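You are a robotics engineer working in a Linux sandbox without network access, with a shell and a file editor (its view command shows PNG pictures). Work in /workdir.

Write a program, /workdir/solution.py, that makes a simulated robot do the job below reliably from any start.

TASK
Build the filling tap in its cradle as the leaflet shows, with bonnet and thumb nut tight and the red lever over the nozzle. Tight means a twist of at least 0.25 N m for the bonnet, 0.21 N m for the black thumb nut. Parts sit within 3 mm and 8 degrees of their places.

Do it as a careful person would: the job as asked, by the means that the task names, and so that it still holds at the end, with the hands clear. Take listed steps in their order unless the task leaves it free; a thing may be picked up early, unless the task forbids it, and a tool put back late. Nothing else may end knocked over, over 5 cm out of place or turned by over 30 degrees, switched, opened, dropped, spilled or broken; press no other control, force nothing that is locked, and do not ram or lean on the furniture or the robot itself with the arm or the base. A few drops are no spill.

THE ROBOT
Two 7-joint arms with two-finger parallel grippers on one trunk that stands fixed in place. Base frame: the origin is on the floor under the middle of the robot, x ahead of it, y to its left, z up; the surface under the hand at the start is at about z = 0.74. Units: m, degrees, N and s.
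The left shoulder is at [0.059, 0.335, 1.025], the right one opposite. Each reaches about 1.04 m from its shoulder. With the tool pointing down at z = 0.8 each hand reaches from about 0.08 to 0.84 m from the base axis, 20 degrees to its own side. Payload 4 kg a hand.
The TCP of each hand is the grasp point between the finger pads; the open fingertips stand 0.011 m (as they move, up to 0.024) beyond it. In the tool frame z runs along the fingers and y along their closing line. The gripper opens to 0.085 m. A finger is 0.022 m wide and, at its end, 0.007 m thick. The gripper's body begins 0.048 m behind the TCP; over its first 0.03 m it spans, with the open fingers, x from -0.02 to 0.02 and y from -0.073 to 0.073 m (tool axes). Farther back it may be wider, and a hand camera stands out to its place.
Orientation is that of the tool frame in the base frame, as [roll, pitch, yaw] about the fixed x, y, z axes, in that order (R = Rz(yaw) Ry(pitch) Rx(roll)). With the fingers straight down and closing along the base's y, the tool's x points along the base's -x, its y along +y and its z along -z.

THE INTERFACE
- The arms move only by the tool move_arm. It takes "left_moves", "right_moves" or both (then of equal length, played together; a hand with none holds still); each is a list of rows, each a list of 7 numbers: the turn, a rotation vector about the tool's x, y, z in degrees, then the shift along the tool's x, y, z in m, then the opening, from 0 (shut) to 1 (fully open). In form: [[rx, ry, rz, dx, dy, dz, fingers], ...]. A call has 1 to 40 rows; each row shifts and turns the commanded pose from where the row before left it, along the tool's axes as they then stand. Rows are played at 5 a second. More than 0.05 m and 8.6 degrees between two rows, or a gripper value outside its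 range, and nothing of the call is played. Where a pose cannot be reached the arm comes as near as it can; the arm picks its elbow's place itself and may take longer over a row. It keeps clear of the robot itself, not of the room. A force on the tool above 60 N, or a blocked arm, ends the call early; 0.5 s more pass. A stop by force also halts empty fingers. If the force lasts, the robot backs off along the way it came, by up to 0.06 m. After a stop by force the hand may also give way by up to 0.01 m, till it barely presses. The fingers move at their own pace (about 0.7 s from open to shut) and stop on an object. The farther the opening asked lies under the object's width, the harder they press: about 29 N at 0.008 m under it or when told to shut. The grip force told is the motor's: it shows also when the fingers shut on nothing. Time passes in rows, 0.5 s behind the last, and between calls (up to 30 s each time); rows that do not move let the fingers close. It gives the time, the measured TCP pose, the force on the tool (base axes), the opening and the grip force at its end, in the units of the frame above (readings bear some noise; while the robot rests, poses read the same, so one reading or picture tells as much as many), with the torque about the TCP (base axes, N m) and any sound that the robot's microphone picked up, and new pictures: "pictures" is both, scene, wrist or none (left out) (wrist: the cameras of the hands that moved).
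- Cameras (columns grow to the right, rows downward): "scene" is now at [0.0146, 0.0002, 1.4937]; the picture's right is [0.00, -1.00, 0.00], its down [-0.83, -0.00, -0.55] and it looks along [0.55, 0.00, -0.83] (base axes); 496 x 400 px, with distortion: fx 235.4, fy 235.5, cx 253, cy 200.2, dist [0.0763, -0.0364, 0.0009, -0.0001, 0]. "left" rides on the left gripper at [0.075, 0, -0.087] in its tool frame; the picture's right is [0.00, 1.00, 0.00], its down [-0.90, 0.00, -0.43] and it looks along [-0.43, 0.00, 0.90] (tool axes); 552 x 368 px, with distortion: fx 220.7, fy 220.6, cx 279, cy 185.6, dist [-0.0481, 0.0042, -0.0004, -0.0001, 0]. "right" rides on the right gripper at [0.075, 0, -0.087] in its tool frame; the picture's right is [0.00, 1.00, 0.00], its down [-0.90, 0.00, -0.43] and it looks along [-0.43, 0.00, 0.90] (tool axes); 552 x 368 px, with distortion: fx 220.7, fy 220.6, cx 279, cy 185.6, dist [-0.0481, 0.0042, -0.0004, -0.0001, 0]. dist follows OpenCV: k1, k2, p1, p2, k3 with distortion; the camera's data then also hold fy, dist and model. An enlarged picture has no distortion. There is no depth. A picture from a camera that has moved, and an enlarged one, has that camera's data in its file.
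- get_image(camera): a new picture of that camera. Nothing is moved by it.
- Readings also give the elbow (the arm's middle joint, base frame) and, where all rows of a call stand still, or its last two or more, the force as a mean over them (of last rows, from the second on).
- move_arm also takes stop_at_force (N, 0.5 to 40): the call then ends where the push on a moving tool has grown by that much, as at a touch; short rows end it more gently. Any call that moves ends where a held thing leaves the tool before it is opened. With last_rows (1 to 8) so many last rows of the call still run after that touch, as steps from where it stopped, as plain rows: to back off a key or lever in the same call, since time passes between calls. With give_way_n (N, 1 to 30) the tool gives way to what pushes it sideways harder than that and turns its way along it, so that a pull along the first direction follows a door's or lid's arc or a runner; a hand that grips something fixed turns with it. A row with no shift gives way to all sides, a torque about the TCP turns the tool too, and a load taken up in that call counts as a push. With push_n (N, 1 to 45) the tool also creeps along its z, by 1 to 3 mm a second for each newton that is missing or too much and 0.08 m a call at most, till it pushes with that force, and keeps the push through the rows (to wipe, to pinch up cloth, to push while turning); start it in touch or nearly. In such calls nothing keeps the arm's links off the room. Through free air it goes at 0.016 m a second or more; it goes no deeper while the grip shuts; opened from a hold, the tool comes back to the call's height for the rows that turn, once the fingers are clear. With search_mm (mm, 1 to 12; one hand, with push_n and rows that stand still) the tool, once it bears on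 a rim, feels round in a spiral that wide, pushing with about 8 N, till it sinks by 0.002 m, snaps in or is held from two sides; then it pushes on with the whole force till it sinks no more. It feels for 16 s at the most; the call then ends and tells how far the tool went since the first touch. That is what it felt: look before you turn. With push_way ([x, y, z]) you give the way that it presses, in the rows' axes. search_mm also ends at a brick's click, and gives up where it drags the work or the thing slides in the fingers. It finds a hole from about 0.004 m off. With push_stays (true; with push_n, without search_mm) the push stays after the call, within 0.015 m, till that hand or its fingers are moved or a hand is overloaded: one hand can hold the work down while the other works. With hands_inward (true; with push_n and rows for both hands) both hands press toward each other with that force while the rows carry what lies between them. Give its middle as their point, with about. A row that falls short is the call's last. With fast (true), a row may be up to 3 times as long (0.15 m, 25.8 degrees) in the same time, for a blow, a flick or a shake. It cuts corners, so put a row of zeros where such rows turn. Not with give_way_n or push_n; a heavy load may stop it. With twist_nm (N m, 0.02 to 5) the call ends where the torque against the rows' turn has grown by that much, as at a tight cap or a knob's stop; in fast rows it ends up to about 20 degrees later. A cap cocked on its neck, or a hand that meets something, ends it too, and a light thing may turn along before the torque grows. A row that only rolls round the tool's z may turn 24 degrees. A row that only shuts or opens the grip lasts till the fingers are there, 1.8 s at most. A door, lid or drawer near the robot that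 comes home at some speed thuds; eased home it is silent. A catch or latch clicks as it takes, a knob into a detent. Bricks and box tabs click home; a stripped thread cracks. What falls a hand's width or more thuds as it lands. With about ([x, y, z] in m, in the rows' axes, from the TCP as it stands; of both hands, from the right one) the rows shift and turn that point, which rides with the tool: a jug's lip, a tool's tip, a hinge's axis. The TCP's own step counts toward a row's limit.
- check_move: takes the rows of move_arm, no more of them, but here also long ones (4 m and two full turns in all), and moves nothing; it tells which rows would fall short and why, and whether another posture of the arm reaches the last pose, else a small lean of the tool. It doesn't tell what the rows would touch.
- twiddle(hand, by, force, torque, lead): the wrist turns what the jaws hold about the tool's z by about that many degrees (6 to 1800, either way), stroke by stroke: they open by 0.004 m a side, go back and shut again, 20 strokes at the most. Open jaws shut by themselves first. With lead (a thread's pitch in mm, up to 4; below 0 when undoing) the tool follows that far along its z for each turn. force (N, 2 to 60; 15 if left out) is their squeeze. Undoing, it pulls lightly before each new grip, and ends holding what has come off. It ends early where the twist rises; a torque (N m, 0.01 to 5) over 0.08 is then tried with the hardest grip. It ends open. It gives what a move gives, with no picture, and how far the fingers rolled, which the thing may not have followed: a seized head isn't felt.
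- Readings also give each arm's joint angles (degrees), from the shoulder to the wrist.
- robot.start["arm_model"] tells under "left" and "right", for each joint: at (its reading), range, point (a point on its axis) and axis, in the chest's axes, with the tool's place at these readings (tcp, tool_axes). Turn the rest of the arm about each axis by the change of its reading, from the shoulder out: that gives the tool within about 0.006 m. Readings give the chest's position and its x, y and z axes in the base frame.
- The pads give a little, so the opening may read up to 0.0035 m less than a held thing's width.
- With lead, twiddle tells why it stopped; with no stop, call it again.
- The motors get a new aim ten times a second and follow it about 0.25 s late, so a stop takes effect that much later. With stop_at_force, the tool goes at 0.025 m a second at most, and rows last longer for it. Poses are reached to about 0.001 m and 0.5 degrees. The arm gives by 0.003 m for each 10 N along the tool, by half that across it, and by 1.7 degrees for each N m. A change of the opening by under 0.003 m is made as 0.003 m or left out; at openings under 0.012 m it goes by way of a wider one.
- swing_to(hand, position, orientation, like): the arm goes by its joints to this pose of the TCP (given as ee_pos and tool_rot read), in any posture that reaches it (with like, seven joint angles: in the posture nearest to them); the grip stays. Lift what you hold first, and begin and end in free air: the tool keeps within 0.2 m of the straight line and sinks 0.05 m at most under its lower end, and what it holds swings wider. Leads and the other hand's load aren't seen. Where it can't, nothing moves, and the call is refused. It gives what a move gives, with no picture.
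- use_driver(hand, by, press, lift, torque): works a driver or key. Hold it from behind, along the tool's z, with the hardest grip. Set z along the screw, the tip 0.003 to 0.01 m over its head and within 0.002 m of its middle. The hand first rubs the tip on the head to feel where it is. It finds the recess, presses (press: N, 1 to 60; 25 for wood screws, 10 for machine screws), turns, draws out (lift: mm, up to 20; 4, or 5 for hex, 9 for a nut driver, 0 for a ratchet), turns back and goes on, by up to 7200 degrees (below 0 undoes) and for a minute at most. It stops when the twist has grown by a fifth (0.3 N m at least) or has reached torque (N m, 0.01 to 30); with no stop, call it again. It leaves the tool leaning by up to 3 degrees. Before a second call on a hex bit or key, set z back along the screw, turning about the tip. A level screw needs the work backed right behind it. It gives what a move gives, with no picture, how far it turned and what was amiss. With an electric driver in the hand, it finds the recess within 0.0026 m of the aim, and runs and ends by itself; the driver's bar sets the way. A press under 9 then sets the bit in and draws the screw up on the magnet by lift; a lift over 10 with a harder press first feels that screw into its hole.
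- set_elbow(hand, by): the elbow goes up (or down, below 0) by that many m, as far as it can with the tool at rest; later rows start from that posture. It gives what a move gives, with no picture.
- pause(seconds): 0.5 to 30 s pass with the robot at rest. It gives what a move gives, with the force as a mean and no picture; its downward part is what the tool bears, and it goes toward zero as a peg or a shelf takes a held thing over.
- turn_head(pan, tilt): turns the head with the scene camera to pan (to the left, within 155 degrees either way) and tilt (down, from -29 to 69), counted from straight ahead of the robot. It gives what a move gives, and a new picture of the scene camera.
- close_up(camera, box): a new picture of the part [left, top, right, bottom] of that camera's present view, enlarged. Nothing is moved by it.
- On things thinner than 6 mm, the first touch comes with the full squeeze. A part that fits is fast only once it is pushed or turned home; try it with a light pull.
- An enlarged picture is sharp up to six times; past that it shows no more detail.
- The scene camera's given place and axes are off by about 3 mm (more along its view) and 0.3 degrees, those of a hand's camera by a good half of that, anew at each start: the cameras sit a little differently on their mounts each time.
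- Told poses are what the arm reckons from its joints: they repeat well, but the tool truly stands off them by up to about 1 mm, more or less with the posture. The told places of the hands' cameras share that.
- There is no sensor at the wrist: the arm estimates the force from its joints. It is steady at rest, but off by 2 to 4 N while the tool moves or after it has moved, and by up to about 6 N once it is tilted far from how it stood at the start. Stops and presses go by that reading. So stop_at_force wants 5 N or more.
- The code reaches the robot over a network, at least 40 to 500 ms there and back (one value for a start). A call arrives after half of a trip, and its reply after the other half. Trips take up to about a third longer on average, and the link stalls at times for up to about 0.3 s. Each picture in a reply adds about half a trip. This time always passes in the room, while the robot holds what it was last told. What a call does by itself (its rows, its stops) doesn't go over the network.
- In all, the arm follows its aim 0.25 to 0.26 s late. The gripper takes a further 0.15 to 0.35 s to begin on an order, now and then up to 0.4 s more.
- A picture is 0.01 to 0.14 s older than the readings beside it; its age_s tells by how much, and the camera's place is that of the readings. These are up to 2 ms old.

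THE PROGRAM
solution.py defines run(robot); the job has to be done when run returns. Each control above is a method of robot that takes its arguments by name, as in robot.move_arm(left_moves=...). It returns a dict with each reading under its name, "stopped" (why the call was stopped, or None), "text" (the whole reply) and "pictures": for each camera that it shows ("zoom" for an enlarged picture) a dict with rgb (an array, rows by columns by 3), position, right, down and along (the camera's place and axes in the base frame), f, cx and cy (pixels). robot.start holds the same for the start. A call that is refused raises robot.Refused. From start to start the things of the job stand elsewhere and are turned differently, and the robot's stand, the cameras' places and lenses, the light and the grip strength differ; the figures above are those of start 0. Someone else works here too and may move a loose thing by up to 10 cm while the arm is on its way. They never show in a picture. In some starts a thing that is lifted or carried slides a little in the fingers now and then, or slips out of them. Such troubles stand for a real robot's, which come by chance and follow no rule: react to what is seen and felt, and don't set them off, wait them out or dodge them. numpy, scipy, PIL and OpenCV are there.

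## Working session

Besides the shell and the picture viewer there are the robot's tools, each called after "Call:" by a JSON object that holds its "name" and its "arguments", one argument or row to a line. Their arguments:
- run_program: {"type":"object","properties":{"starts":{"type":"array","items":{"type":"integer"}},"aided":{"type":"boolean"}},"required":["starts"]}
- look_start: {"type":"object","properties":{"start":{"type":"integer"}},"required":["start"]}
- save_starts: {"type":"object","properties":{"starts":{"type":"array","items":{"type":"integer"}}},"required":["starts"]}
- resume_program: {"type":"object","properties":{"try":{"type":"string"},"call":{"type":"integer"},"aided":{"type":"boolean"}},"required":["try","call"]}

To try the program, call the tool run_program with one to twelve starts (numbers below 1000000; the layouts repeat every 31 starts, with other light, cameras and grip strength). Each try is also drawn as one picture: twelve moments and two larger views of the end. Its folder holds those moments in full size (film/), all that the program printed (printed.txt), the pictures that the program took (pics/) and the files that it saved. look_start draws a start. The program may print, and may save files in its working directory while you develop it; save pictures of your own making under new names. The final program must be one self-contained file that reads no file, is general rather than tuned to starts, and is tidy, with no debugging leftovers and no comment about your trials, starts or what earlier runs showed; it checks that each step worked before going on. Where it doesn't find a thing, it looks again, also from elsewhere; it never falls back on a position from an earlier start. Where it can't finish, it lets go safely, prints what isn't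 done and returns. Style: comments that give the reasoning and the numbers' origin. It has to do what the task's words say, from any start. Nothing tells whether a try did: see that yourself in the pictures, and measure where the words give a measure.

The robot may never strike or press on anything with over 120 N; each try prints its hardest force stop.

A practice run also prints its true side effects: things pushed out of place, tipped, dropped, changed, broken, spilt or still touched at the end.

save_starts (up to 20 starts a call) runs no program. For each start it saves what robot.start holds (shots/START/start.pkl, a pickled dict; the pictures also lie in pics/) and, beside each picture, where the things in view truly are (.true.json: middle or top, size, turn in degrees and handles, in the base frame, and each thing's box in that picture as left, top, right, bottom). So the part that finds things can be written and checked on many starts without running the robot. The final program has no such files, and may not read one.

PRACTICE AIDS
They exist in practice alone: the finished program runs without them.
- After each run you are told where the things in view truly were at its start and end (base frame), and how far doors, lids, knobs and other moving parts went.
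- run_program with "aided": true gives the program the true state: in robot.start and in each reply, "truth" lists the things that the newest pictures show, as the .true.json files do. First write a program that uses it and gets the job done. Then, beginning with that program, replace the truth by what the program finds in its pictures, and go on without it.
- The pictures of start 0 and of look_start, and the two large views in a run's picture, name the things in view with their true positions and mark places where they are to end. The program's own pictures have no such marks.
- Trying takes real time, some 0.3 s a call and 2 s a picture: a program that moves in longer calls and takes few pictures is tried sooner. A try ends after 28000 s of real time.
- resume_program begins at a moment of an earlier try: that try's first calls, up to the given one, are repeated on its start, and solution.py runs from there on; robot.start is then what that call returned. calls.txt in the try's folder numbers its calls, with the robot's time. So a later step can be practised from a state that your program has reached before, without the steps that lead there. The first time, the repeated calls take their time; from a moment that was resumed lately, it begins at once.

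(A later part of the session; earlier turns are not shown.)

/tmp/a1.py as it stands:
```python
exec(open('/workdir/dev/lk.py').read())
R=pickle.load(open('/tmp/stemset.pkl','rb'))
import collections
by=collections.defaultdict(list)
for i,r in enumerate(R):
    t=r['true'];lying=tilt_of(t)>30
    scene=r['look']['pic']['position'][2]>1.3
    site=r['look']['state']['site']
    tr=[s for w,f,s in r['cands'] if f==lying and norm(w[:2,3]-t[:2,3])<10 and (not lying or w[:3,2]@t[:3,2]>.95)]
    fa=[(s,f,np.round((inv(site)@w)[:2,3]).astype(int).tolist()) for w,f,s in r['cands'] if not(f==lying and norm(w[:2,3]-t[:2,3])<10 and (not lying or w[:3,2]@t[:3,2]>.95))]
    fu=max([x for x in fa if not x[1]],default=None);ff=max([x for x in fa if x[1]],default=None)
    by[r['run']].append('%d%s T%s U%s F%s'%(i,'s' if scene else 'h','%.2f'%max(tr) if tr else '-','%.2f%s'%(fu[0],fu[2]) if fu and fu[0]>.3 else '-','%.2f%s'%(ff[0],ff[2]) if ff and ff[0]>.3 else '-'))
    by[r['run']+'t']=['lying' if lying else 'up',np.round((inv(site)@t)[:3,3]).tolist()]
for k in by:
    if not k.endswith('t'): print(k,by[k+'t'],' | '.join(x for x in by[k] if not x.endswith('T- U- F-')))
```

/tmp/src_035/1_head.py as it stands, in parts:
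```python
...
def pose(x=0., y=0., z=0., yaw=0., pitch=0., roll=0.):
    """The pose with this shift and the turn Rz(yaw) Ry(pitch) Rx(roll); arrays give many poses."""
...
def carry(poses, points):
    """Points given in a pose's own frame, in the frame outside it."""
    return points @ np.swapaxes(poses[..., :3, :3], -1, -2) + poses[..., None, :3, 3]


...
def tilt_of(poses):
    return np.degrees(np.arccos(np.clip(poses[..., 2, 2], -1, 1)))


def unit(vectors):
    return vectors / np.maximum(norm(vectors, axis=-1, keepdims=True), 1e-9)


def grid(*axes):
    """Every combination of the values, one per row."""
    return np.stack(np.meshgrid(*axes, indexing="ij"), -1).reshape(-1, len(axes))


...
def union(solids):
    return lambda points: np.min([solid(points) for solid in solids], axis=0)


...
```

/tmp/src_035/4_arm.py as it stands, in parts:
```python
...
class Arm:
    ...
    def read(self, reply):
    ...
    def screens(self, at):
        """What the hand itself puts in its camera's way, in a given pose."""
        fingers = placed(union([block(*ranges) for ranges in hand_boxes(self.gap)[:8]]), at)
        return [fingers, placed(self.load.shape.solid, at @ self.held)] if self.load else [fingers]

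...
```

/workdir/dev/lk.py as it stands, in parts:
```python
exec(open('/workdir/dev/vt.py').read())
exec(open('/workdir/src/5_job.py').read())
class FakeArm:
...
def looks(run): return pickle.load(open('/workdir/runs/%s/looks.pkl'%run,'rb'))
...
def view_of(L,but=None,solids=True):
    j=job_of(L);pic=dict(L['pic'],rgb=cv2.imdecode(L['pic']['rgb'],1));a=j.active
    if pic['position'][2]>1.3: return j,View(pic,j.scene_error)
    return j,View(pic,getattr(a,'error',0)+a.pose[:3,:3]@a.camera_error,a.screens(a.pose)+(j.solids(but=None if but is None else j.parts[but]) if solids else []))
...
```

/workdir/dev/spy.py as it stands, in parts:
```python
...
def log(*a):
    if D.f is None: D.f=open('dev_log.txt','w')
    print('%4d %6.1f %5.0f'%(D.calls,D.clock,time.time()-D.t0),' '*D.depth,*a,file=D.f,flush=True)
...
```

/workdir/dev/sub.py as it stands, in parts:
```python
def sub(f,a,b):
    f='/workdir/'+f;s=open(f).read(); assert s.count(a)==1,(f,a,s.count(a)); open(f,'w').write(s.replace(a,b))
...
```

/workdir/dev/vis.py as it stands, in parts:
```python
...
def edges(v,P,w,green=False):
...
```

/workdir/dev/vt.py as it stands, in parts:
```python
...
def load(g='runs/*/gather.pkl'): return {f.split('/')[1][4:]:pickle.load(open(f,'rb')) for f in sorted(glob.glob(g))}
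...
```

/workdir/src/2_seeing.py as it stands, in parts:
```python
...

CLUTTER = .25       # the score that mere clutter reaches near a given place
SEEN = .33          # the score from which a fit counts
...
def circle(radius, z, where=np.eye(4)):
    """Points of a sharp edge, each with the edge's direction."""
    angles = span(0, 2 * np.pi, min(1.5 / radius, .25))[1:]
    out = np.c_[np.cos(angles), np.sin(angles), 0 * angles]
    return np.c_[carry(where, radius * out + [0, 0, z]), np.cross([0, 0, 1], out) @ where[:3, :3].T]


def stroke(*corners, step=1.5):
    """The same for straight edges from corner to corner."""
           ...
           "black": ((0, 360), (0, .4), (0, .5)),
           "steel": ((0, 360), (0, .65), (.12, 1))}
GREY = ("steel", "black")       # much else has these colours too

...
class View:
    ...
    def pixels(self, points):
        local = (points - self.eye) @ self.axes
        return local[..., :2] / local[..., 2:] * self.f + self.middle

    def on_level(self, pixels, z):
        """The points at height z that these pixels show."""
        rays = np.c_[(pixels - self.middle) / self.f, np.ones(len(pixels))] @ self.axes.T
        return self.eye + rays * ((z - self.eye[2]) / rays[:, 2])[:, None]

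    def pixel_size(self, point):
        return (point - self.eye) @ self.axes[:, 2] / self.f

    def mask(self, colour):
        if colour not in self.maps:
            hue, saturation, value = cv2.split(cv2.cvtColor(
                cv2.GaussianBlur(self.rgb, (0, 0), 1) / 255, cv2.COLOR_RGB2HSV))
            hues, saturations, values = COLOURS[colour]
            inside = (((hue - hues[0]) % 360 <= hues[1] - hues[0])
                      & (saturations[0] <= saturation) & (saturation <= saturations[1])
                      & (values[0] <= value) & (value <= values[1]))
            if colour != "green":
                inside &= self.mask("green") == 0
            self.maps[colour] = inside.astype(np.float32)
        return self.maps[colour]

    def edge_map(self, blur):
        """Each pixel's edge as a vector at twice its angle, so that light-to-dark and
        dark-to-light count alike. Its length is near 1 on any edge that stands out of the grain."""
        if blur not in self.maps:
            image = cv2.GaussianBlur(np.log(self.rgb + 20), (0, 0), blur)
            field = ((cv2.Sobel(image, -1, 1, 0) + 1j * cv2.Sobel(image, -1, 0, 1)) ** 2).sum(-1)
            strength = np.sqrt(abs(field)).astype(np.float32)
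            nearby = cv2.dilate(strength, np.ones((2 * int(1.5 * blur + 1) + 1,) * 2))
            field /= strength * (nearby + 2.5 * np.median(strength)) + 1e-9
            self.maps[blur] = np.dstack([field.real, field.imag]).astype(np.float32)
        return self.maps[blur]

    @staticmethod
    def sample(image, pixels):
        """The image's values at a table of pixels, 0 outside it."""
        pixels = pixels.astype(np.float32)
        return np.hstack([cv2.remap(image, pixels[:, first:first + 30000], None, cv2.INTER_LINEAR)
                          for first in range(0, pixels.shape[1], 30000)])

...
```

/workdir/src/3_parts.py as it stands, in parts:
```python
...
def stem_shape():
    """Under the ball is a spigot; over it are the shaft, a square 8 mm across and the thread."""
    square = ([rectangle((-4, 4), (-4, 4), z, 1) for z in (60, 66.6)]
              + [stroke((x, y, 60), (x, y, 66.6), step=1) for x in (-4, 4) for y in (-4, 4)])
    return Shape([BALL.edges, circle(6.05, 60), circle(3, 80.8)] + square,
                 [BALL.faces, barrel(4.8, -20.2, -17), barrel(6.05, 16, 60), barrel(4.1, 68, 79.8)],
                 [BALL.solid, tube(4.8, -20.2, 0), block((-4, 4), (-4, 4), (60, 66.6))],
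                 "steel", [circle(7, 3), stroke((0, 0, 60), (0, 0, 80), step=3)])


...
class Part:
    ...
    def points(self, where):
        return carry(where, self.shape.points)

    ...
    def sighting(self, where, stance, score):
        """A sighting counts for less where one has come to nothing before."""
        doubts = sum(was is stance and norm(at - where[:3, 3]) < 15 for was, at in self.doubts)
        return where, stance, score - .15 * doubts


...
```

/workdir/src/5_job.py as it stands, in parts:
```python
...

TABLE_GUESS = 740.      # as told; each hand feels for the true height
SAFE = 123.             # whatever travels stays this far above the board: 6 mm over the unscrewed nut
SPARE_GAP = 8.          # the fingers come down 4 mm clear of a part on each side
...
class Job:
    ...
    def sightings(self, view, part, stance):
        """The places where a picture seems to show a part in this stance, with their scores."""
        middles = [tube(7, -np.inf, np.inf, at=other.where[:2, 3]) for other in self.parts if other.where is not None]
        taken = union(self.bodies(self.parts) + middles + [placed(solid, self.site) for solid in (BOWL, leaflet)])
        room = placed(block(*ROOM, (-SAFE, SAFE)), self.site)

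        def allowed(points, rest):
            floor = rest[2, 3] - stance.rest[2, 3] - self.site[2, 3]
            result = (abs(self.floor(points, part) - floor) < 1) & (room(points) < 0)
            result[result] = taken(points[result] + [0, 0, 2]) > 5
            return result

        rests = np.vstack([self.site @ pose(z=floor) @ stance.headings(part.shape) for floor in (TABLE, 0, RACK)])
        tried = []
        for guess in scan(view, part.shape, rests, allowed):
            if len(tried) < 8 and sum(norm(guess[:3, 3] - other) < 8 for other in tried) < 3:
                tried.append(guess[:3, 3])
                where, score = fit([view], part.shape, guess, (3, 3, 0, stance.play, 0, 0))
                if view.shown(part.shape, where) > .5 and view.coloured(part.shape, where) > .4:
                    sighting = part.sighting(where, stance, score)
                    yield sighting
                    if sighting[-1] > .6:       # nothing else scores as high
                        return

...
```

View /tmp/m.png

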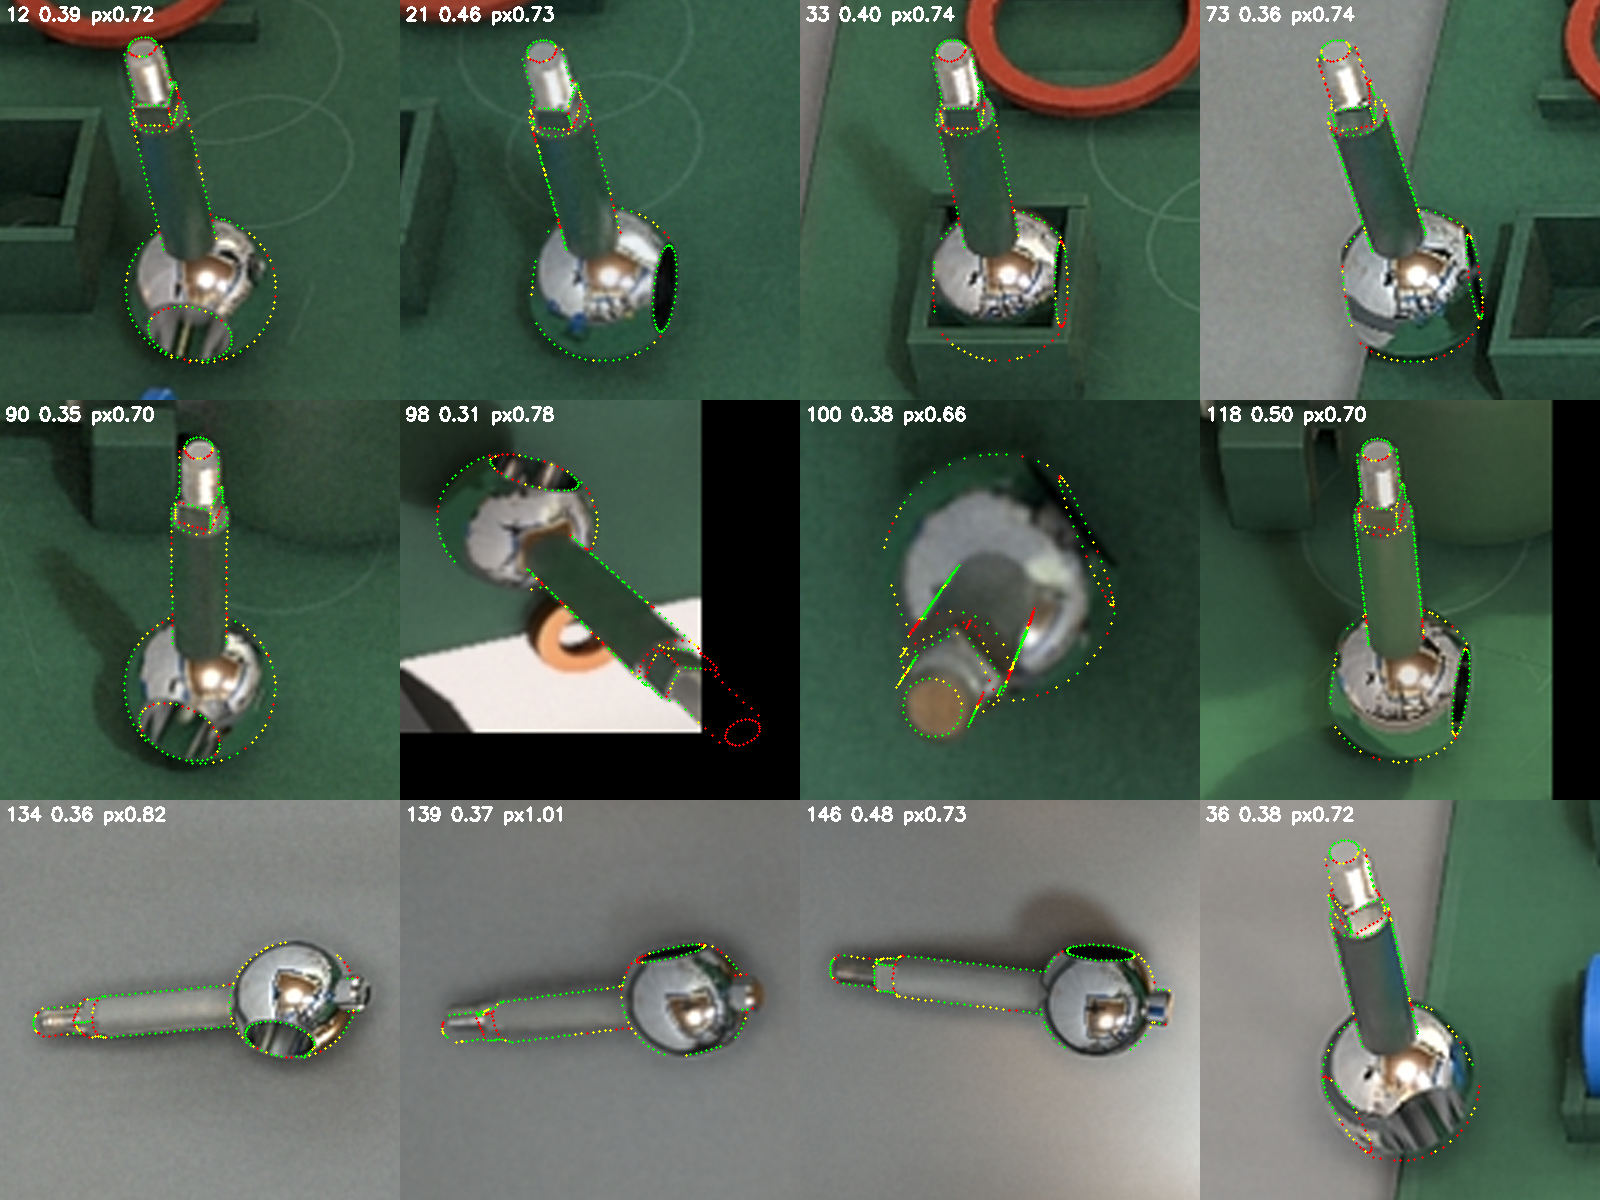

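```bash
cd /workdir && cat > /tmp/a3.py <<'E'
exec(open('/workdir/dev/lk.py').read())
R=pickle.load(open('/tmp/stemset.pkl','rb'))
rows=[]
for i,r in enumerate(R):
    if not r['cands']: continue
    l=r['look'];j,v=view_of(l,but=2);p=j.stem
    t=r['true'];lying=tilt_of(t)>30
    if r['run'] in('031_start32','036_start63'): t=j.site@pose(-305,-151,7);lying=True
    g=cv2.GaussianBlur(np.log(v.rgb.mean(-1)+20),(0,0),1);gx=cv2.Sobel(g,-1,1,0)/8;gy=cv2.Sobel(g,-1,0,1)/8
    solids=union(j.solids(but=p))
    for w,f,s in r['cands']:
        c=w[:3,3];spec=c+17.1*unit(unit(v.eye-c)+[0,0,1])*.6
        ps=v.pixel_size(c);q=v.pixels(spec);d=grid(np.arange(-9,9.1,.75),np.arange(-9,9.1,.75));d=d[norm(d,axis=1)<9]/ps+q
        X=v.sample(gx,d[None])[0]/ps;Y=v.sample(gy,d[None])[0]/ps
        ev=np.linalg.eigvalsh([[np.mean(X*X),np.mean(X*Y)],[np.mean(X*Y),np.mean(Y*Y)]])
        med=np.median(np.hypot(X,Y))
        pen=solids(p.points(w)).min()
        near=norm(w[:2,3]-t[:2,3])<12
        kind='T' if near and f==lying else 't' if near else 'F'
        rows.append((kind,i,f,s,ev[0]**.5,med,pen,v.sample(v.mask('steel'),d[None]).mean(),*(inv(j.site)@w)[:2,3]))
pickle.dump(rows,open('/tmp/rows.pkl','wb'))
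import collections
bestv={}
for r in rows:
    k=(r[0],r[1],r[2],round(r[8]/30),round(r[9]/30))
    if k not in bestv or bestv[k][3]<r[3]: bestv[k]=r
rows=list(bestv.values())
T=np.array([r[3:8] for r in rows if r[0]=='T'])
print('T n',len(T));print(np.percentile(T,[0,5,25,50,100],axis=0).round(3))
for r in sorted([r for r in rows if r[0]=='T'],key=lambda r:r[4])[:6]: print(r[:3],np.round(r[3:],3))
print('F')
for r in sorted([r for r in rows if r[0]=='F' and r[3]>.29],key=lambda r:-r[3]): print(r[1:3],*np.round(r[3:],3))
E
python3 /tmp/a3.py
```

```text
T n 64
[[ 0.23  0.06  0.05 -1.71  0.83]
 [ 0.29  0.07  0.06  5.22  0.84]
 [ 0.37  0.08  0.1  15.02  0.9 ]
 [ 0.42  0.09  0.11 15.25  0.96]
 [ 0.53  0.12  0.14 73.    1.  ]]
('T', 48, False) [   0.49    0.06    0.05   15.07    0.99 -253.46 -111.19]
('T', 18, False) [   0.44    0.06    0.09   15.11    0.92 -253.58  -66.3 ]
('T', 32, False) [  0.35   0.06   0.07  15.02   0.93 -31.34 -94.48]
('T', 139, True) [   0.37    0.07    0.09   61.63    1.   -309.32  -95.76]
('T', 19, False) [   0.53    0.07    0.09   15.08    0.91 -253.11  -66.36]
('T', 19, False) [   0.43    0.07    0.08   12.78    0.87 -258.68  -67.8 ]
F
(47, True) 0.497 0.006 0.007 -3.565 0.96 121.042 -98.779
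(144, True) 0.481 0.006 0.012 -3.565 0.921 123.084 -100.301
(46, True) 0.438 0.037 0.017 -3.509 0.802 124.837 -97.173
(45, False) 0.426 0.076 0.139 -1.548 0.316 -168.17 64.455
(53, False) 0.421 0.004 0.012 4.382 1.0 275.904 140.22
(138, False) 0.409 0.003 0.011 -0.742 1.0 90.51 138.82
(44, False) 0.401 0.03 0.073 -2.544 0.443 1.164 127.273
(27, True) 0.393 0.03 0.019 -3.509 0.816 124.616 -98.371
(145, True) 0.385 0.011 0.013 -3.394 0.996 127.941 -97.553
(20, True) 0.383 0.005 0.004 -2.929 0.647 209.261 -94.908
(100, True) 0.383 0.01 0.011 -3.565 0.868 124.271 -101.754
(51, False) 0.372 0.003 0.023 19.875 1.0 149.113 -250.268
(46, True) 0.369 0.011 0.032 -2.929 0.901 213.123 -95.052
(100, True) 0.368 0.075 0.027 -2.929 0.702 136.067 -98.067
(107, True) 0.368 0.005 0.063 62.705 0.974 294.928 -1.953
(49, False) 0.363 0.013 0.019 124.251 1.0 346.466 1.833
(107, False) 0.358 0.004 0.036 79.145 1.0 303.345 14.414
(107, True) 0.357 0.004 0.028 76.538 1.0 305.397 30.993
(138, True) 0.357 0.002 0.007 -5.203 1.0 67.39 142.981
(42, True) 0.354 0.006 0.016 -3.565 0.907 123.148 -103.58
(99, True) 0.352 0.033 0.021 -3.536 0.827 123.14 -96.825
(52, False) 0.348 0.033 0.077 20.029 0.445 -251.553 128.71
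(51, True) 0.345 0.004 0.031 50.845 1.0 153.803 -285.294
(138, True) 0.343 0.003 0.01 -4.746 1.0 88.218 142.472
(44, True) 0.34 0.004 0.005 -7.624 1.0 -34.889 145.619
(10, True) 0.338 0.011 0.013 -3.509 0.99 120.737 -96.857
(142, False) 0.337 0.07 0.125 -1.83 0.282 -168.047 68.027
(143, True) 0.335 0.006 0.025 -2.929 0.905 209.109 -95.829
(141, True) 0.333 0.026 0.014 -3.565 0.811 120.629 -101.527
(51, True) 0.327 0.001 0.01 93.734 1.0 185.921 -319.865
(106, False) 0.327 0.038 0.086 20.304 0.431 -253.523 126.325
(101, True) 0.324 0.015 0.034 -3.565 0.996 123.071 -97.991
(106, True) 0.321 0.002 0.002 4.632 1.0 -223.672 145.9
(136, True) 0.321 0.024 0.015 -3.565 0.804 121.284 -101.634
(37, True) 0.321 0.057 0.022 -3.565 0.797 117.794 -101.119
(145, True) 0.32 0.106 0.029 -2.929 0.949 140.498 -97.365
(117, True) 0.32 0.062 0.019 -3.565 0.792 118.258 -101.872
(107, False) 0.32 0.005 0.029 77.752 1.0 302.531 38.539
(53, True) 0.318 0.004 0.018 -6.212 1.0 262.056 146.292
(42, True) 0.318 0.006 0.019 -2.925 0.78 124.104 -110.04
(106, True) 0.315 0.002 0.002 5.474 1.0 -235.01 145.662
(59, True) 0.315 0.05 0.015 -3.565 0.819 117.824 -101.463
(105, True) 0.315 0.003 0.025 73.754 1.0 213.79 -284.233
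(106, False) 0.314 0.003 0.01 0.398 1.0 -172.043 138.234
(51, True) 0.314 0.004 0.03 32.959 1.0 147.166 -268.559
(143, True) 0.313 0.071 0.036 -2.929 0.842 146.711 -97.147
(124, False) 0.311 0.039 0.056 23.033 0.629 -48.224 -154.824
(44, True) 0.31 0.001 0.004 -5.547 1.0 40.899 143.358
(52, True) 0.307 0.003 0.004 -5.103 1.0 -185.53 147.019
(20, True) 0.307 0.005 0.006 -6.438 1.0 118.19 144.314
(133, True) 0.306 0.035 0.02 -3.565 0.796 120.381 -101.485
(113, True) 0.304 0.052 0.006 291.597 1.0 524.819 -198.419
(38, True) 0.303 0.006 0.041 -2.925 0.737 123.755 -110.811
(44, True) 0.303 0.003 0.004 -6.767 1.0 -14.69 144.665
(140, True) 0.303 0.004 0.024 -3.95 0.991 86.211 141.626
(44, False) 0.302 0.004 0.045 2.17 0.907 44.812 135.935
(127, True) 0.301 0.008 0.019 -3.565 0.811 124.464 -101.808
(53, False) 0.298 0.003 0.008 0.113 0.999 214.831 137.989
(5, True) 0.298 0.028 0.017 -3.565 0.819 120.704 -103.399
(15, False) 0.297 0.093 0.08 -3.583 0.806 -259.888 -49.894
(141, True) 0.297 0.006 0.022 -3.385 0.661 126.685 -110.996
(65, True) 0.297 0.063 0.024 -3.565 0.8 117.288 -99.524
(140, True) 0.295 0.005 0.039 -8.119 1.0 148.44 146.177
(51, True) 0.295 0.003 0.024 15.045 1.0 144.582 -249.82
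(88, True) 0.293 0.006 0.014 -3.565 0.769 125.317 -102.895
(81, True) 0.293 0.038 0.02 -3.565 0.805 118.732 -100.185
(138, False) 0.292 0.003 0.007 0.083 1.0 -23.704 138.579
(120, True) 0.291 0.004 0.007 -3.134 0.816 128.165 -104.294
(147, True) 0.291 0.111 0.127 22.472 0.723 -89.495 -89.293
(7, False) 0.291 0.147 0.186 -3.476 0.96 13.931 12.928
```

```bash
cd /workdir && cat > /tmp/a4.py <<'E'
exec(open('/workdir/dev/lk.py').read())
R=pickle.load(open('/tmp/stemset.pkl','rb'))
rows=[]
for i,r in enumerate(R):
    if not r['cands']: continue
    l=r['look'];j,v=view_of(l,but=2);p=j.stem
    t=r['true'];lying=tilt_of(t)>30
    if r['run'] in('031_start32','036_start63'): t=j.site@pose(-305,-151,7);lying=True
    size=v.pixel_size(v.on_level(v.size[None]/2,740)[0])
    e=v.edge_map(max(round(1.5/size)/2,1.));k=(int(16/size),)*2
    m=cv2.blur(norm(e,axis=-1),k)-norm(cv2.blur(e,k),axis=-1)
    st=cv2.blur(v.mask('steel'),k)
    solids=union(j.solids(but=p))
    for w,f,s in r['cands']:
        c=w[:3,3]+[0,0,6]
        q=v.pixels(carry(w,circle(7,3)[:,:3]))[None];q1=v.pixels(c[None])[None]
        pen=solids(p.points(w)).min()
        near=norm(w[:2,3]-t[:2,3])<12
        kind='T' if near and f==lying else 't' if near else 'F'
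        rows.append((kind,i,f,s,v.sample(m,q1).mean(),v.sample(m,q).mean(),pen,v.sample(st,q1).mean(),*(inv(j.site)@w)[:2,3]))
bestv={}
for r in rows:
    k=(r[0],r[1],r[2],round(r[8]/30),round(r[9]/30))
    if k not in bestv or bestv[k][3]<r[3]: bestv[k]=r
rows=list(bestv.values())
T=np.array([r[3:8] for r in rows if r[0]=='T'])
print('T n',len(T));print(np.percentile(T,[0,5,25,50,100],axis=0).round(3))
print('F')
for r in sorted([r for r in rows if r[0]=='F' and r[3]>.27 and r[4]>.26],key=lambda r:-r[3]): print(r[1:3],*np.round(r[3:],3))
E
python3 /tmp/a4.py
```

```text
T n 64
[[ 0.23  0.25  0.22 -1.71  0.82]
 [ 0.29  0.3   0.28  5.22  0.83]
 [ 0.37  0.34  0.34 15.02  0.9 ]
 [ 0.42  0.36  0.36 15.25  0.96]
 [ 0.53  0.49  0.41 73.    1.  ]]
F
(46, True) 0.438 0.322 0.18 -3.509 0.786 124.837 -97.173
(27, True) 0.393 0.335 0.251 -3.509 0.809 124.616 -98.371
(49, False) 0.363 0.428 0.126 124.251 1.0 346.466 1.833
(141, True) 0.333 0.302 0.223 -3.565 0.741 120.629 -101.527
(136, True) 0.321 0.27 0.197 -3.565 0.735 121.284 -101.634
(145, True) 0.32 0.264 0.235 -2.929 0.966 140.498 -97.365
(117, True) 0.32 0.27 0.201 -3.565 0.763 118.258 -101.872
(133, True) 0.306 0.285 0.155 -3.565 0.768 120.381 -101.485
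(5, True) 0.298 0.284 0.187 -3.565 0.757 120.704 -103.399
(15, False) 0.297 0.338 0.331 -3.583 0.797 -259.888 -49.894
(81, True) 0.293 0.289 0.161 -3.565 0.782 118.732 -100.185
(147, True) 0.291 0.43 0.386 22.472 0.748 -89.495 -89.293
(26, True) 0.287 0.264 0.176 -3.565 0.747 119.271 -102.756
(56, True) 0.284 0.342 0.237 -3.565 0.774 118.006 -102.918
(2, True) 0.284 0.376 0.217 -3.565 0.765 120.566 -102.911
(30, True) 0.283 0.334 0.218 -3.565 0.786 117.874 -103.372
```

```bash
cd /workdir && python3 - <<'E'
s=open('/tmp/a4.py').read()
s=s.replace("e=v.edge_map(max(round(1.5/size)/2,1.));k=(int(16/size),)*2","""k=(int(16/size),)*2
    grey=cv2.GaussianBlur(np.log(v.rgb.mean(-1)+20),(0,0),.75/size);sl=(cv2.Sobel(grey,-1,1,0)+1j*cv2.Sobel(grey,-1,0,1))/(8*size)
    e=(sl/np.maximum(abs(sl),.08))**2;e=np.dstack([e.real,e.imag]).astype(np.float32)""").replace("r[4]>.26","r[4]>.2").replace("r[3]>.27","r[3]>.24")
open('/tmp/a5.py','w').write(s)
E
python3 /tmp/a5.py
```

```text
T n 64
[[ 0.23  0.36  0.32 -1.71  0.82]
 [ 0.29  0.41  0.38  5.22  0.83]
 [ 0.37  0.52  0.57 15.02  0.9 ]
 [ 0.42  0.6   0.6  15.25  0.96]
 [ 0.53  0.78  0.69 73.    1.  ]]
F
(46, True) 0.438 0.232 0.028 -3.509 0.786 124.837 -97.173
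(45, False) 0.426 0.225 0.221 -1.548 0.271 -168.17 64.455
(100, True) 0.368 0.286 0.311 -2.929 0.673 136.067 -98.067
(142, False) 0.337 0.206 0.235 -1.83 0.248 -168.047 68.027
(145, True) 0.32 0.309 0.332 -2.929 0.966 140.498 -97.365
(143, True) 0.313 0.306 0.234 -2.929 0.783 146.711 -97.147
(124, False) 0.311 0.294 0.465 23.033 0.605 -48.224 -154.824
(113, True) 0.304 0.202 0.101 291.597 1.0 524.819 -198.419
(15, False) 0.297 0.458 0.5 -3.583 0.797 -259.888 -49.894
(147, True) 0.291 0.737 0.623 22.472 0.748 -89.495 -89.293
(7, False) 0.291 0.506 0.385 -3.476 0.978 13.931 12.928
(9, True) 0.288 0.319 0.242 -2.929 0.811 147.263 -96.691
(99, True) 0.287 0.273 0.228 -2.929 0.766 146.681 -96.845
(10, False) 0.284 0.225 0.219 -3.478 0.879 16.406 -8.475
(2, True) 0.284 0.254 0.079 -3.565 0.765 120.566 -102.911
(30, True) 0.283 0.204 0.109 -3.565 0.786 117.874 -103.372
(42, True) 0.278 0.275 0.272 -2.929 0.351 145.351 -99.918
(147, True) 0.275 0.374 0.216 -7.671 1.0 -136.612 145.331
(144, False) 0.267 0.394 0.376 -1.937 1.0 3.041 5.493
(113, True) 0.266 0.309 0.358 278.433 0.316 555.361 -151.588
(47, False) 0.265 0.292 0.252 -13.944 0.627 57.401 -14.016
(75, True) 0.263 0.341 0.33 -2.929 0.524 140.013 -101.245
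(85, True) 0.263 0.208 0.037 -3.566 0.778 120.184 -103.139
(43, False) 0.256 0.274 0.152 241.314 1.0 478.429 -151.849
(84, True) 0.256 0.213 0.091 -3.565 0.793 118.782 -103.002
(130, True) 0.256 0.354 0.231 -2.894 0.725 137.13 -109.032
(95, True) 0.256 0.336 0.298 -2.929 0.529 139.382 -103.486
(39, False) 0.255 0.472 0.375 -3.474 0.863 13.606 12.889
(5, True) 0.252 0.237 0.156 -2.925 0.65 138.428 -112.176
(90, True) 0.252 0.386 0.43 -3.141 0.607 -33.841 -82.329
(131, True) 0.246 0.267 0.123 -3.89 1.0 -18.403 135.477
(113, True) 0.241 0.348 0.337 277.742 0.467 550.554 -159.682
```

```bash
cd /workdir && cp -r src /tmp/src_036 && cat > /tmp/e1.py <<'E'
exec(open('/workdir/dev/sub.py').read())
f='src/2_seeing.py'
sub(f,'''CLUTTER = .25 ''','''TABLE_GUESS = 740.  # the table's height as told; each hand feels for the true one
CLUTTER = .25 ''')
sub('src/5_job.py','''TABLE_GUESS = 740.      # as told; each hand feels for the true height
''','')
sub(f,'''           "steel": ((0, 360), (0, .65), (.12, 1))}
GREY = ("steel", "black")       # much else has these colours too''','''           "steel": ((0, 360), (0, .65), (.12, 1)),
           "mirror": ((0, 360), (0, .65), (.12, 1))}      # steel that shows an image of the room
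GREY = ("steel", "mirror", "black")     # much else has these colours too''')
sub(f,'''                inside &= self.mask("green") == 0
            self.maps[colour] = inside.astype(np.float32)
        return self.maps[colour]
''','''                inside &= self.mask("green") == 0
            if colour == "mirror":
                inside &= self.detail() > .3
            self.maps[colour] = inside.astype(np.float32)
        return self.maps[colour]

    def detail(self):
        """The share of the 16 mm round each pixel that is filled with edges of mixed directions. It is 0.4
        to 0.7 on a polished ball and under 0.2 on plain faces and straight edges. An edge counts in full
        from a change in brightness of 8 % a mm."""
        size = self.pixel_size(self.on_level(self.size[None] / 2, TABLE_GUESS)[0])
        image = cv2.GaussianBlur(np.log(self.rgb.mean(-1) + 20), (0, 0), .75 / size)
        slope = (cv2.Sobel(image, -1, 1, 0) + 1j * cv2.Sobel(image, -1, 0, 1)) / (8 * size)
        field = (slope / np.maximum(abs(slope), .08)) ** 2
        means = cv2.blur(np.dstack([abs(field), field.real, field.imag]), (int(16 / size) + 1,) * 2)
        return means[..., 0] - norm(means[..., 1:], axis=-1)
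''')
f='src/3_parts.py'
sub(f,'''"steel", [circle(7, 3), stroke((0, 0, 60), (0, 0, 80), step=3)])''','''"mirror", [circle(7, 3), stroke((0, 0, 60), (0, 0, 80), step=3)])''')
sub(f,'''        """A sighting counts for less where one has come to nothing before."""
        doubts = sum(was is stance and norm(at - where[:3, 3]) < 15 for was, at in self.doubts)
        return where, stance, score - .15 * doubts
''','''        """A sighting counts for less where one has come to nothing before. That of a mirror counts for
        more: its outline shows what lies round it, and so is faint, while little else has its looks."""
        doubts = sum(was is stance and norm(at - where[:3, 3]) < 15 for was, at in self.doubts)
        return where, stance, score - .15 * doubts + .06 * (self.shape.colour == "mirror")
''')
f='src/5_job.py'
sub(f,'''                    sighting = part.sighting(where, stance, score)
''','''                    overlaps = taken(part.points(where)).min() < -2.5       # then its edges may be another's
                    sighting = part.sighting(where, stance, score - .1 * overlaps)
''')
E
python3 /tmp/e1.py && ./mk.sh dev/spy.py && cat > /tmp/a6.py <<'E'
exec(open('/workdir/dev/lk.py').read())
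from multiprocessing import Pool
R=pickle.load(open('/tmp/stemset.pkl','rb'))
def one(i):
    r=R[i];l=r['look'];j,v=view_of(l,but=2);v.screens=(j.active.screens(j.active.pose) if l['pic']['position'][2]<1.3 else [])+j.solids();p=j.stem;C=[]
    t0=time.time()
    for stance in p.upright,p.fallen:
        C+=[(w,stance is p.fallen,s) for w,_,s in j.sightings(v,p,stance)]
    return dict(r,cands=C,dt=time.time()-t0)
with Pool(2) as p: R2=p.map(one,range(len(R)),1)
pickle.dump(R2,open('/tmp/stemset2.pkl','wb'));print(np.mean([r['dt'] for r in R2]))
E
OMP_NUM_THREADS=1 timeout 570 python3 /tmp/a6.py && sed 's/stemset.pkl/stemset2.pkl/' /tmp/a1.py > /tmp/a1b.py && python3 /tmp/a1b.py
```

```text
1783 solution.py
4.910368818741341
031_start32 ['up', [186.0, -31.0, 20.0]] 3s T- U- F0.42[-306, -156] | 11h T- U- F0.46[-306, -148]
031_start33 ['up', [-151.0, -47.0, 20.0]] 12s T0.45 U- F0.34[-152, -43] | 13s T0.43 U- F0.35[-152, -43]
031_start34 ['up', [-253.0, -66.0, 20.0]] 15s T0.49 U0.37[-257, -54] F- | 18h T0.50 U- F- | 19h T0.59 U- F0.37[-255, -67] | 20h T- U- F0.37[53, -21]
031_start35 ['up', [-137.0, -44.0, 20.0]] 21s T0.51 U- F0.38[-139, -39] | 22s T0.51 U- F0.37[-139, -39]
031_start36 ['up', [-96.0, -145.0, 20.0]] 24s T0.49 U- F0.36[-99, -145] | 25s T0.49 U- F0.34[-99, -145]
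031_start38 ['up', [-32.0, -95.0, 20.0]] 28s T0.47 U- F0.38[-33, -90] | 29s T0.45 U- F0.36[-32, -90] | 31h T0.41 U- F- | 32h T0.35 U- F0.32[-36, -96]
031_start41 ['up', [-200.0, -15.0, 20.0]] 33s T0.53 U- F0.44[-203, -6]
031_start46 ['up', [-253.0, -111.0, 20.0]] 36s T0.45 U- F0.47[-254, -108] | 40s T0.41 U- F0.47[-254, -109] | 41s T0.42 U- F0.45[-254, -108] | 48h T0.47 U- F-
035_start38 ['up', [-32.0, -95.0, 20.0]] 54s T0.45 U- F0.40[-33, -90] | 55s T0.45 U- F0.36[-32, -90]
035_start39 ['up', [-103.0, -81.0, 20.0]] 57s T0.47 U- F0.35[-102, -80] | 58s T0.46 U- F0.34[-105, -78]
035_start42 ['up', [-13.0, -89.0, 20.0]] 60s T0.50 U- F0.38[-13, -85] | 61s T0.49 U- F- | 63h T0.50 U- F-
035_start43 ['up', [-234.0, 14.0, 20.0]] 64s T0.51 U- F0.42[-234, 16]
035_start44 ['up', [-61.0, -145.0, 20.0]] 67s T0.54 U- F0.39[-60, -143] | 68s T0.52 U- F0.37[-60, -144]
035_start45 ['up', [-92.0, -124.0, 20.0]] 70s T0.50 U- F- | 71s T0.48 U- F0.31[-91, -125]
035_start47 ['up', [-240.0, -11.0, 20.0]] 73s T0.42 U- F0.37[-239, -11] | 76s T0.44 U- F0.34[-239, -11]
035_start48 ['up', [-109.0, -144.0, 20.0]] 80s T0.51 U- F0.37[-108, -140] | 81s T0.47 U- F0.35[-107, -141]
036_start63 ['up', [185.0, -30.0, 20.0]] 86s T- U- F0.46[-303, -153] | 87s T- U- F0.34[-303, -153]
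036_start69 ['up', [-32.0, -96.0, 20.0]] 90s T0.42 U- F0.35[-32, -90] | 91s T0.41 U- F0.34[-32, -90] | 94s T0.41 U- F0.41[-33, -90] | 95s T0.39 U- F0.39[-33, -89] | 98h T0.37 U- F- | 100h T0.43 U0.31[-6, -9] F- | 113s T- U- F0.33[547, -159]
036_start71 ['up', [-234.0, -38.0, 20.0]] 115s T0.53 U- F0.39[-234, -35]
036_start73 ['up', [-13.0, -89.0, 20.0]] 118s T0.56 U- F0.39[-13, -86] | 119s T0.53 U- F0.37[-13, -86]
036_start75 ['up', [-61.0, -145.0, 20.0]] 121s T0.52 U- F0.33[-62, -145] | 122s T0.51 U- F0.35[-62, -146] | 124h T0.54 U0.37[-48, -155] F0.39[-61, -147]
036_start78 ['up', [-240.0, -12.0, 20.0]] 125s T0.44 U- F0.35[-240, -11]
036_start79 ['up', [-109.0, -144.0, 20.0]] 128s T0.51 U- F0.37[-109, -141] | 129s T0.50 U- F0.35[-109, -141]
036_start80 ['lying', [-309.0, -96.0, 7.0]] 134s T0.42 U- F- | 135s T0.35 U- F- | 139h T0.46 U- F0.31[-298, -92] | 146h T0.54 U- F-
036_start81 ['up', [-91.0, -77.0, 20.0]] 147s T0.52 U- F0.39[-91, -73] | 148s T0.49 U- F0.37[-91, -73] | 150h T0.33 U- F-
036_start82 ['up', [-72.0, -110.0, 20.0]] 151s T0.55 U- F0.45[-72, -110] | 152s T0.52 U- F0.44[-72, -110]
```

```bash
cd /workdir && cat dev/spy.py | head -150 && grep -h "ball stem" runs/036_start69/dev_log.txt | tail -12 | cut -c1-200
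```

```text
import pickle, time, traceback, os
from PIL import Image, ImageDraw
np.set_printoptions(precision=2,suppress=True,linewidth=220)
class D: pass
D.f=None;D.truth={};D.calls=0;D.clock=0;D.job=None;D.depth=0;D.looks=[];D.n=0;D.t0=time.time();D.last=None;D.states={};D.tag=''
STATE=None;STOP=None;ENTRY=None
def log(*a):
    if D.f is None: D.f=open('dev_log.txt','w')
    print('%4d %6.1f %5.0f'%(D.calls,D.clock,time.time()-D.t0),' '*D.depth,*a,file=D.f,flush=True)
def six(w):
    if w is None: return None
    e=Rotation.from_matrix(w[:3,:3]).as_euler('ZYX',degrees=True);return np.r_[w[:3,3],e]
def rel(w): return None if w is None else six(w if D.job.site is None else inv(D.job.site)@w)
class Spy:
    def __init__(s,r): s.r=r;s.note(r.start)
    def note(s,rep):
        D.clock=rep.get('clock',D.clock);k=0;D.last=rep
        for t in rep.get('truth',[]) or []:
            n=t['name']
            if n=='seat ring': n+=str(k);k+=1
            D.truth[n]=dict(t,at=D.calls)
    def __getattr__(s,n):
        a=getattr(s.r,n)
        if not callable(a) or n=='Refused': return a
        def f(**k):
            rep=a(**k);D.calls+=1;s.note(rep)
            t=rep['text'];extra=t.split('clock')[0].strip()[:260].replace('\n',' ')
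            snd=[l for l in t.split('\n') if 'sound' in l.lower() or 'heard' in l.lower()]
            if n!='close_up':
                side=k.get('hand') or ('left' if 'left_moves' in k else 'right');A=[x for x in D.job.arms if x.side==side][0]
                ro,pi,ya=rep[side+'_tool_rot'];P=pose(*1000*np.array(rep[side+'_ee_pos']),ya,pi,ro)
                if D.job.casting is not None: P=inv(D.job.casting)@pose(*A.error)@P
                log('.',n,side[0],len(k.get(side+'_moves',[])),{x:k[x] for x in k if x in('stop_at_force','push_n','twist_nm','search_mm','by','torque')},
                    'tcp',P[:3,3],'h %.1f lean %.1f'%(yaw_of(P),180-tilt_of(P)),'gap %.1f'%(1000*rep[side+'_finger_gap']),'F',np.array(rep[side+'_force']),'Mz %.2f'%rep[side+'_moment'][2],
                    'J',np.array(rep[side+'_joint angles']).round().astype(int),'STOP '+str(rep['stopped'])[:110].replace('stopped in ','').replace('the force on the tool','F').replace('the commanded pose is now the measured one','') if rep['stopped'] else '',extra if not rep['stopped'] else '',*snd)
            return rep
        return f
def truths(*names):
    c=D.truth.get('valve casting')
    if not c: return
    C=pose(*1000*np.array(c['centre'][:2]),750,c['yaw'])@pose(x=-16.5)
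    for n,t in D.truth.items():
        if 'yaw' in t and t['at']>=D.calls-3 and any(x in n for x in names):
            log('  TRUE',n,(inv(C)@[*1000*np.array(t['centre']),1])[:3],'yaw',wrap(t['yaw']-c['yaw']),'tilt',t['tilt'],'z',1000*np.array(t['foot_top_z'])-750,'cast',c['yaw'])
def snapshot(j):
    return dict(site=j.site,err=j.scene_error,active=j.active and j.active.side,casting=j.casting,parts=[(p.where,p.built,p.stance is p.fallen) for p in j.parts],
        arms=[dict(error=a.error,camera_error=a.camera_error,held=a.held,opening=a.opening,load=a.load and j.parts.index(a.load),pose=a.pose,gap=a.gap) for a in j.arms],
        lens=j.lens and {k:v for k,v in j.lens.items() if k!='rgb'})
def restore(j,s):
    j.site=s['site'];j.scene_error=s['err'];j.lens=dict(s['lens'],rgb=np.zeros((400,496,3)))
    j.active={a.side:a for a in j.arms}.get(s['active'])
    j.casting=s['casting']
    for p,(w,b,f) in zip(j.parts,s['parts']): p.where,p.built,p.stance=w,b,p.fallen if f else p.upright
    for a,d in zip(j.arms,s['arms']):
        a.pose=a.aim=pose(*d['error'])@a.pose;a.error,a.camera_error,a.held,a.opening=d['error'],d['camera_error'],d['held'],d['opening'];a.load=None if d['load'] is None else j.parts[d['load']]
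def shape_name(sh):
    for p in D.job.parts:
        if p.shape is sh: return p.name
    return {id(CASTING):'CASTING',id(BALL):'BALL',id(SLOT):'SLOT',id(BOARD_EDGE):'BOARD'}.get(id(sh),'other')
def overlay(v,sh,w,txt):
    im=Image.fromarray(v.rgb.astype(np.uint8));d=ImageDraw.Draw(im);e=v.outline(sh,w)
    if len(e):
        for p,s in zip(v.pixels(carry(w,e[:,:3])),v.agreement(e,w[None],1.5)[0]): d.ellipse([p[0]-.7,p[1]-.7,p[0]+.7,p[1]+.7],fill=(0,255,255) if s>.3 else (255,0,255))
    d.text((3,15),txt,fill=(255,255,0));return im
_fit=fit
def fit(views,shape,guess,spread,frame=None):
    w,s=_fit(views,shape,guess,spread,frame)
    if D.tag!='search':
        D.n+=1;n=shape_name(shape);log('fit#%d'%D.n,n,'%.2f'%s,rel(w),'spread',spread,'pics',[v.index for v in views])
        for k,v in enumerate(views): overlay(v,shape,w,'%s %s %.2f'%(D.tag,n,s)).save('f%03d_%d_%s.jpg'%(D.n,k,D.tag),quality=80)
    return w,s
_init=View.__init__
def init(self,picture,*a,**k):
    _init(self,picture,*a,**k);self.index=len(D.looks)
    D.looks.append(dict(pic=dict(picture,rgb=cv2.imencode('.png',picture['rgb'])[1]),state=snapshot(D.job),tag=D.tag,call=D.calls,truth=D.last.get('truth')))
View.__init__=init
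def trace(cls,name):
    fn=cls.__dict__.get(name)
    if fn is None: return
    static=isinstance(fn,staticmethod);fn=fn.__func__ if static else fn
    def show(x):
        if isinstance(x,Part): return x.name
        if isinstance(x,Arm): return x.side
        if isinstance(x,np.ndarray): return str(rel(x)) if x.shape==(4,4) else '%s'%(x if x.size<7 else x.shape,)
        if isinstance(x,(list,tuple)): return '['+', '.join(show(y) for y in x[:5])+']'
        return '%.2f'%x if isinstance(x,float) else str(x)[:30]
    def g(*a,**k):
        args=a if static else a[1:]
        if name in('fit_part','screw','insert','set_lever','settle'):
            D.states[D.calls]=(name,show(args),snapshot(D.job));pickle.dump(D.states,open('states.pkl','wb'))
            if STOP and name=='fit_part' and D.job.parts.index(args[0])>=STOP: raise SystemExit
        lost=[p for p in D.job.loose() if p.where is None];t0=time.process_time()
        if name not in('plan','search','survey'): log('>',name,show([x for x in args if not callable(x) and not isinstance(x,Place)]))
        D.depth+=1;old,D.tag=D.tag,name
        try: r=fn(*a,**k)
        except Trouble as e: D.depth-=1;D.tag=old;log('TROUBLE',name,e);raise
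        D.depth-=1;D.tag=old
        if r is not None and name!='fetch': log('<',name,six(r) if name=='look_at_tap' else show([r[0],r[1][:2],time.process_time()-t0] if name=='plan' else r))
        if name=='search' and lost: log('  found %.0fs'%(time.process_time()-t0),*['%s %s%s;'%(p.name.split()[-1],None if p.where is None else rel(p.where)[:4].round().astype(int),' FALLEN'*(p.stance is p.fallen)) for p in lost])
        if name=='calibrate': log('  casting',six(D.job.casting),'camera',args[0].camera_error,'error',args[0].error,'scene',D.job.scene_error)
        if name=='check_hold': log('  held',six(args[0].held))
        if name in('look_at_tap','inspect','check_hold'):
            p=args[0].load if name=='check_hold' else args[0];truths(p.name.split()[-1] if 'seat' not in p.name else 'seat',*(['ball'] if name=='look_at_tap' else []),*(['red lever'] if p.lead else []))
        return r
    setattr(cls,name,staticmethod(g) if static else g)
for n in 'search_tap follow_board find_board calibrate search survey inspect fetch bring check_hold insert look_at_tap screw line_up fit_part plan set_lever press set_aside put_down make_room settle'.split(): trace(Job,n)
_jinit=Job.__init__
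def jinit(self,robot):
    D.job=self;_jinit(self,robot)
Job.__init__=jinit
_run=run
def run(robot):
    R=Spy(robot)
    try:
        if STATE is None: _run(R)
        else:
            import base64
            st,mounts,call=pickle.loads(base64.b64decode(STATE));D.calls=call
            rep=robot.start
            if 'arm_model' not in rep: rep['arm_model']=mounts['model']
            rep.setdefault('pictures',{})
            for s in('left','right'): rep['pictures'][s]=dict(mounts[s]['lens'],rgb=np.zeros((368,552,3)))
            j=Job(R)
            for a in j.arms: a.mount=mounts[a.side]['mount']
            restore(j,st);ENTRY(j)
    except SystemExit: pass
    except Exception:
        log(traceback.format_exc());print(traceback.format_exc()[-500:])
    j=D.job
    mounts={a.side:dict(mount=a.mount,lens={k:v for k,v in a.lens.items() if k!='rgb'}) for a in j.arms};mounts['model']=robot.start.get('arm_model')
    D.states[D.calls]=('end','',snapshot(j));D.states['mounts']=mounts;pickle.dump(D.states,open('states.pkl','wb'))
    pickle.dump(D.looks,open('looks.pkl','wb'));log('END');print('calls',D.calls,'sim',D.clock,'real %.0f'%(time.time()-D.t0),'built',sum(p.built for p in j.parts))
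 190  922.0  1596     fit#109 ball stem 0.44 [-29.53 -92.79  20.2   89.68   0.     0.  ] spread (8, 8, 0, 12, 0, 0) pics [84, 85]
 190  922.0  1597     fit#110 ball stem 0.44 [-29.61 -92.77  20.2   98.83   0.     0.  ] spread (8, 8, 0, 12, 0, 0) pics [84, 85]
 190  922.0  1597     fit#111 ball stem 0.40 [-29.61 -92.78  20.2  128.86   0.     0.  ] spread (8, 8, 0, 12, 0, 0) pics [84, 85]
 190  922.0  1598     fit#112 ball stem 0.41 [-29.62 -92.77  20.2  158.66   0.     0.  ] spread (8, 8, 0, 12, 0, 0) pics [84, 85]
 190  922.0  1598     fit#113 ball stem 0.44 [-29.53 -92.79  20.2   89.73   0.     0.  ] spread (1, 1, 0, 6.0, 0, 0) pics [84, 85]
 190  922.0  1599     fit#114 ball stem 0.54 [-29.86 -92.97  21.95  86.61   0.26   0.27] spread (4, 4, 10, 6.0, 12, 12) pics [84, 85]
 197  940.3  1620      fit#119 ball stem 0.54 [ -0.88 -24.65 143.44   0.32   0.1    0.  ] spread (2.5, 1.2, 1, 0, 0, 0) pics [87]
 197  940.3  1620      fit#120 ball stem 0.55 [ -0.87 -24.7  143.16   0.45   0.08   0.09] spread (7, 1.5, 7, 2, 15, 2) pics [87]
 207  962.4  1670   > settle [ball stem]
 207  962.4  1670    > look_at_tap [ball stem]
 212  970.4  1678     fit#125 ball stem 0.52 [-0.33  0.4  26.01  1.72  0.44 -0.07] spread (2, 2, 1, 12, 2, 2) pics [89, 90]
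 212  970.4  1679     fit#126 ball stem 0.52 [-0.38  0.42 25.98 -1.43  0.45 -0.08] spread (5, 5, 12, 12, 12, 12) pics [89, 90]
```

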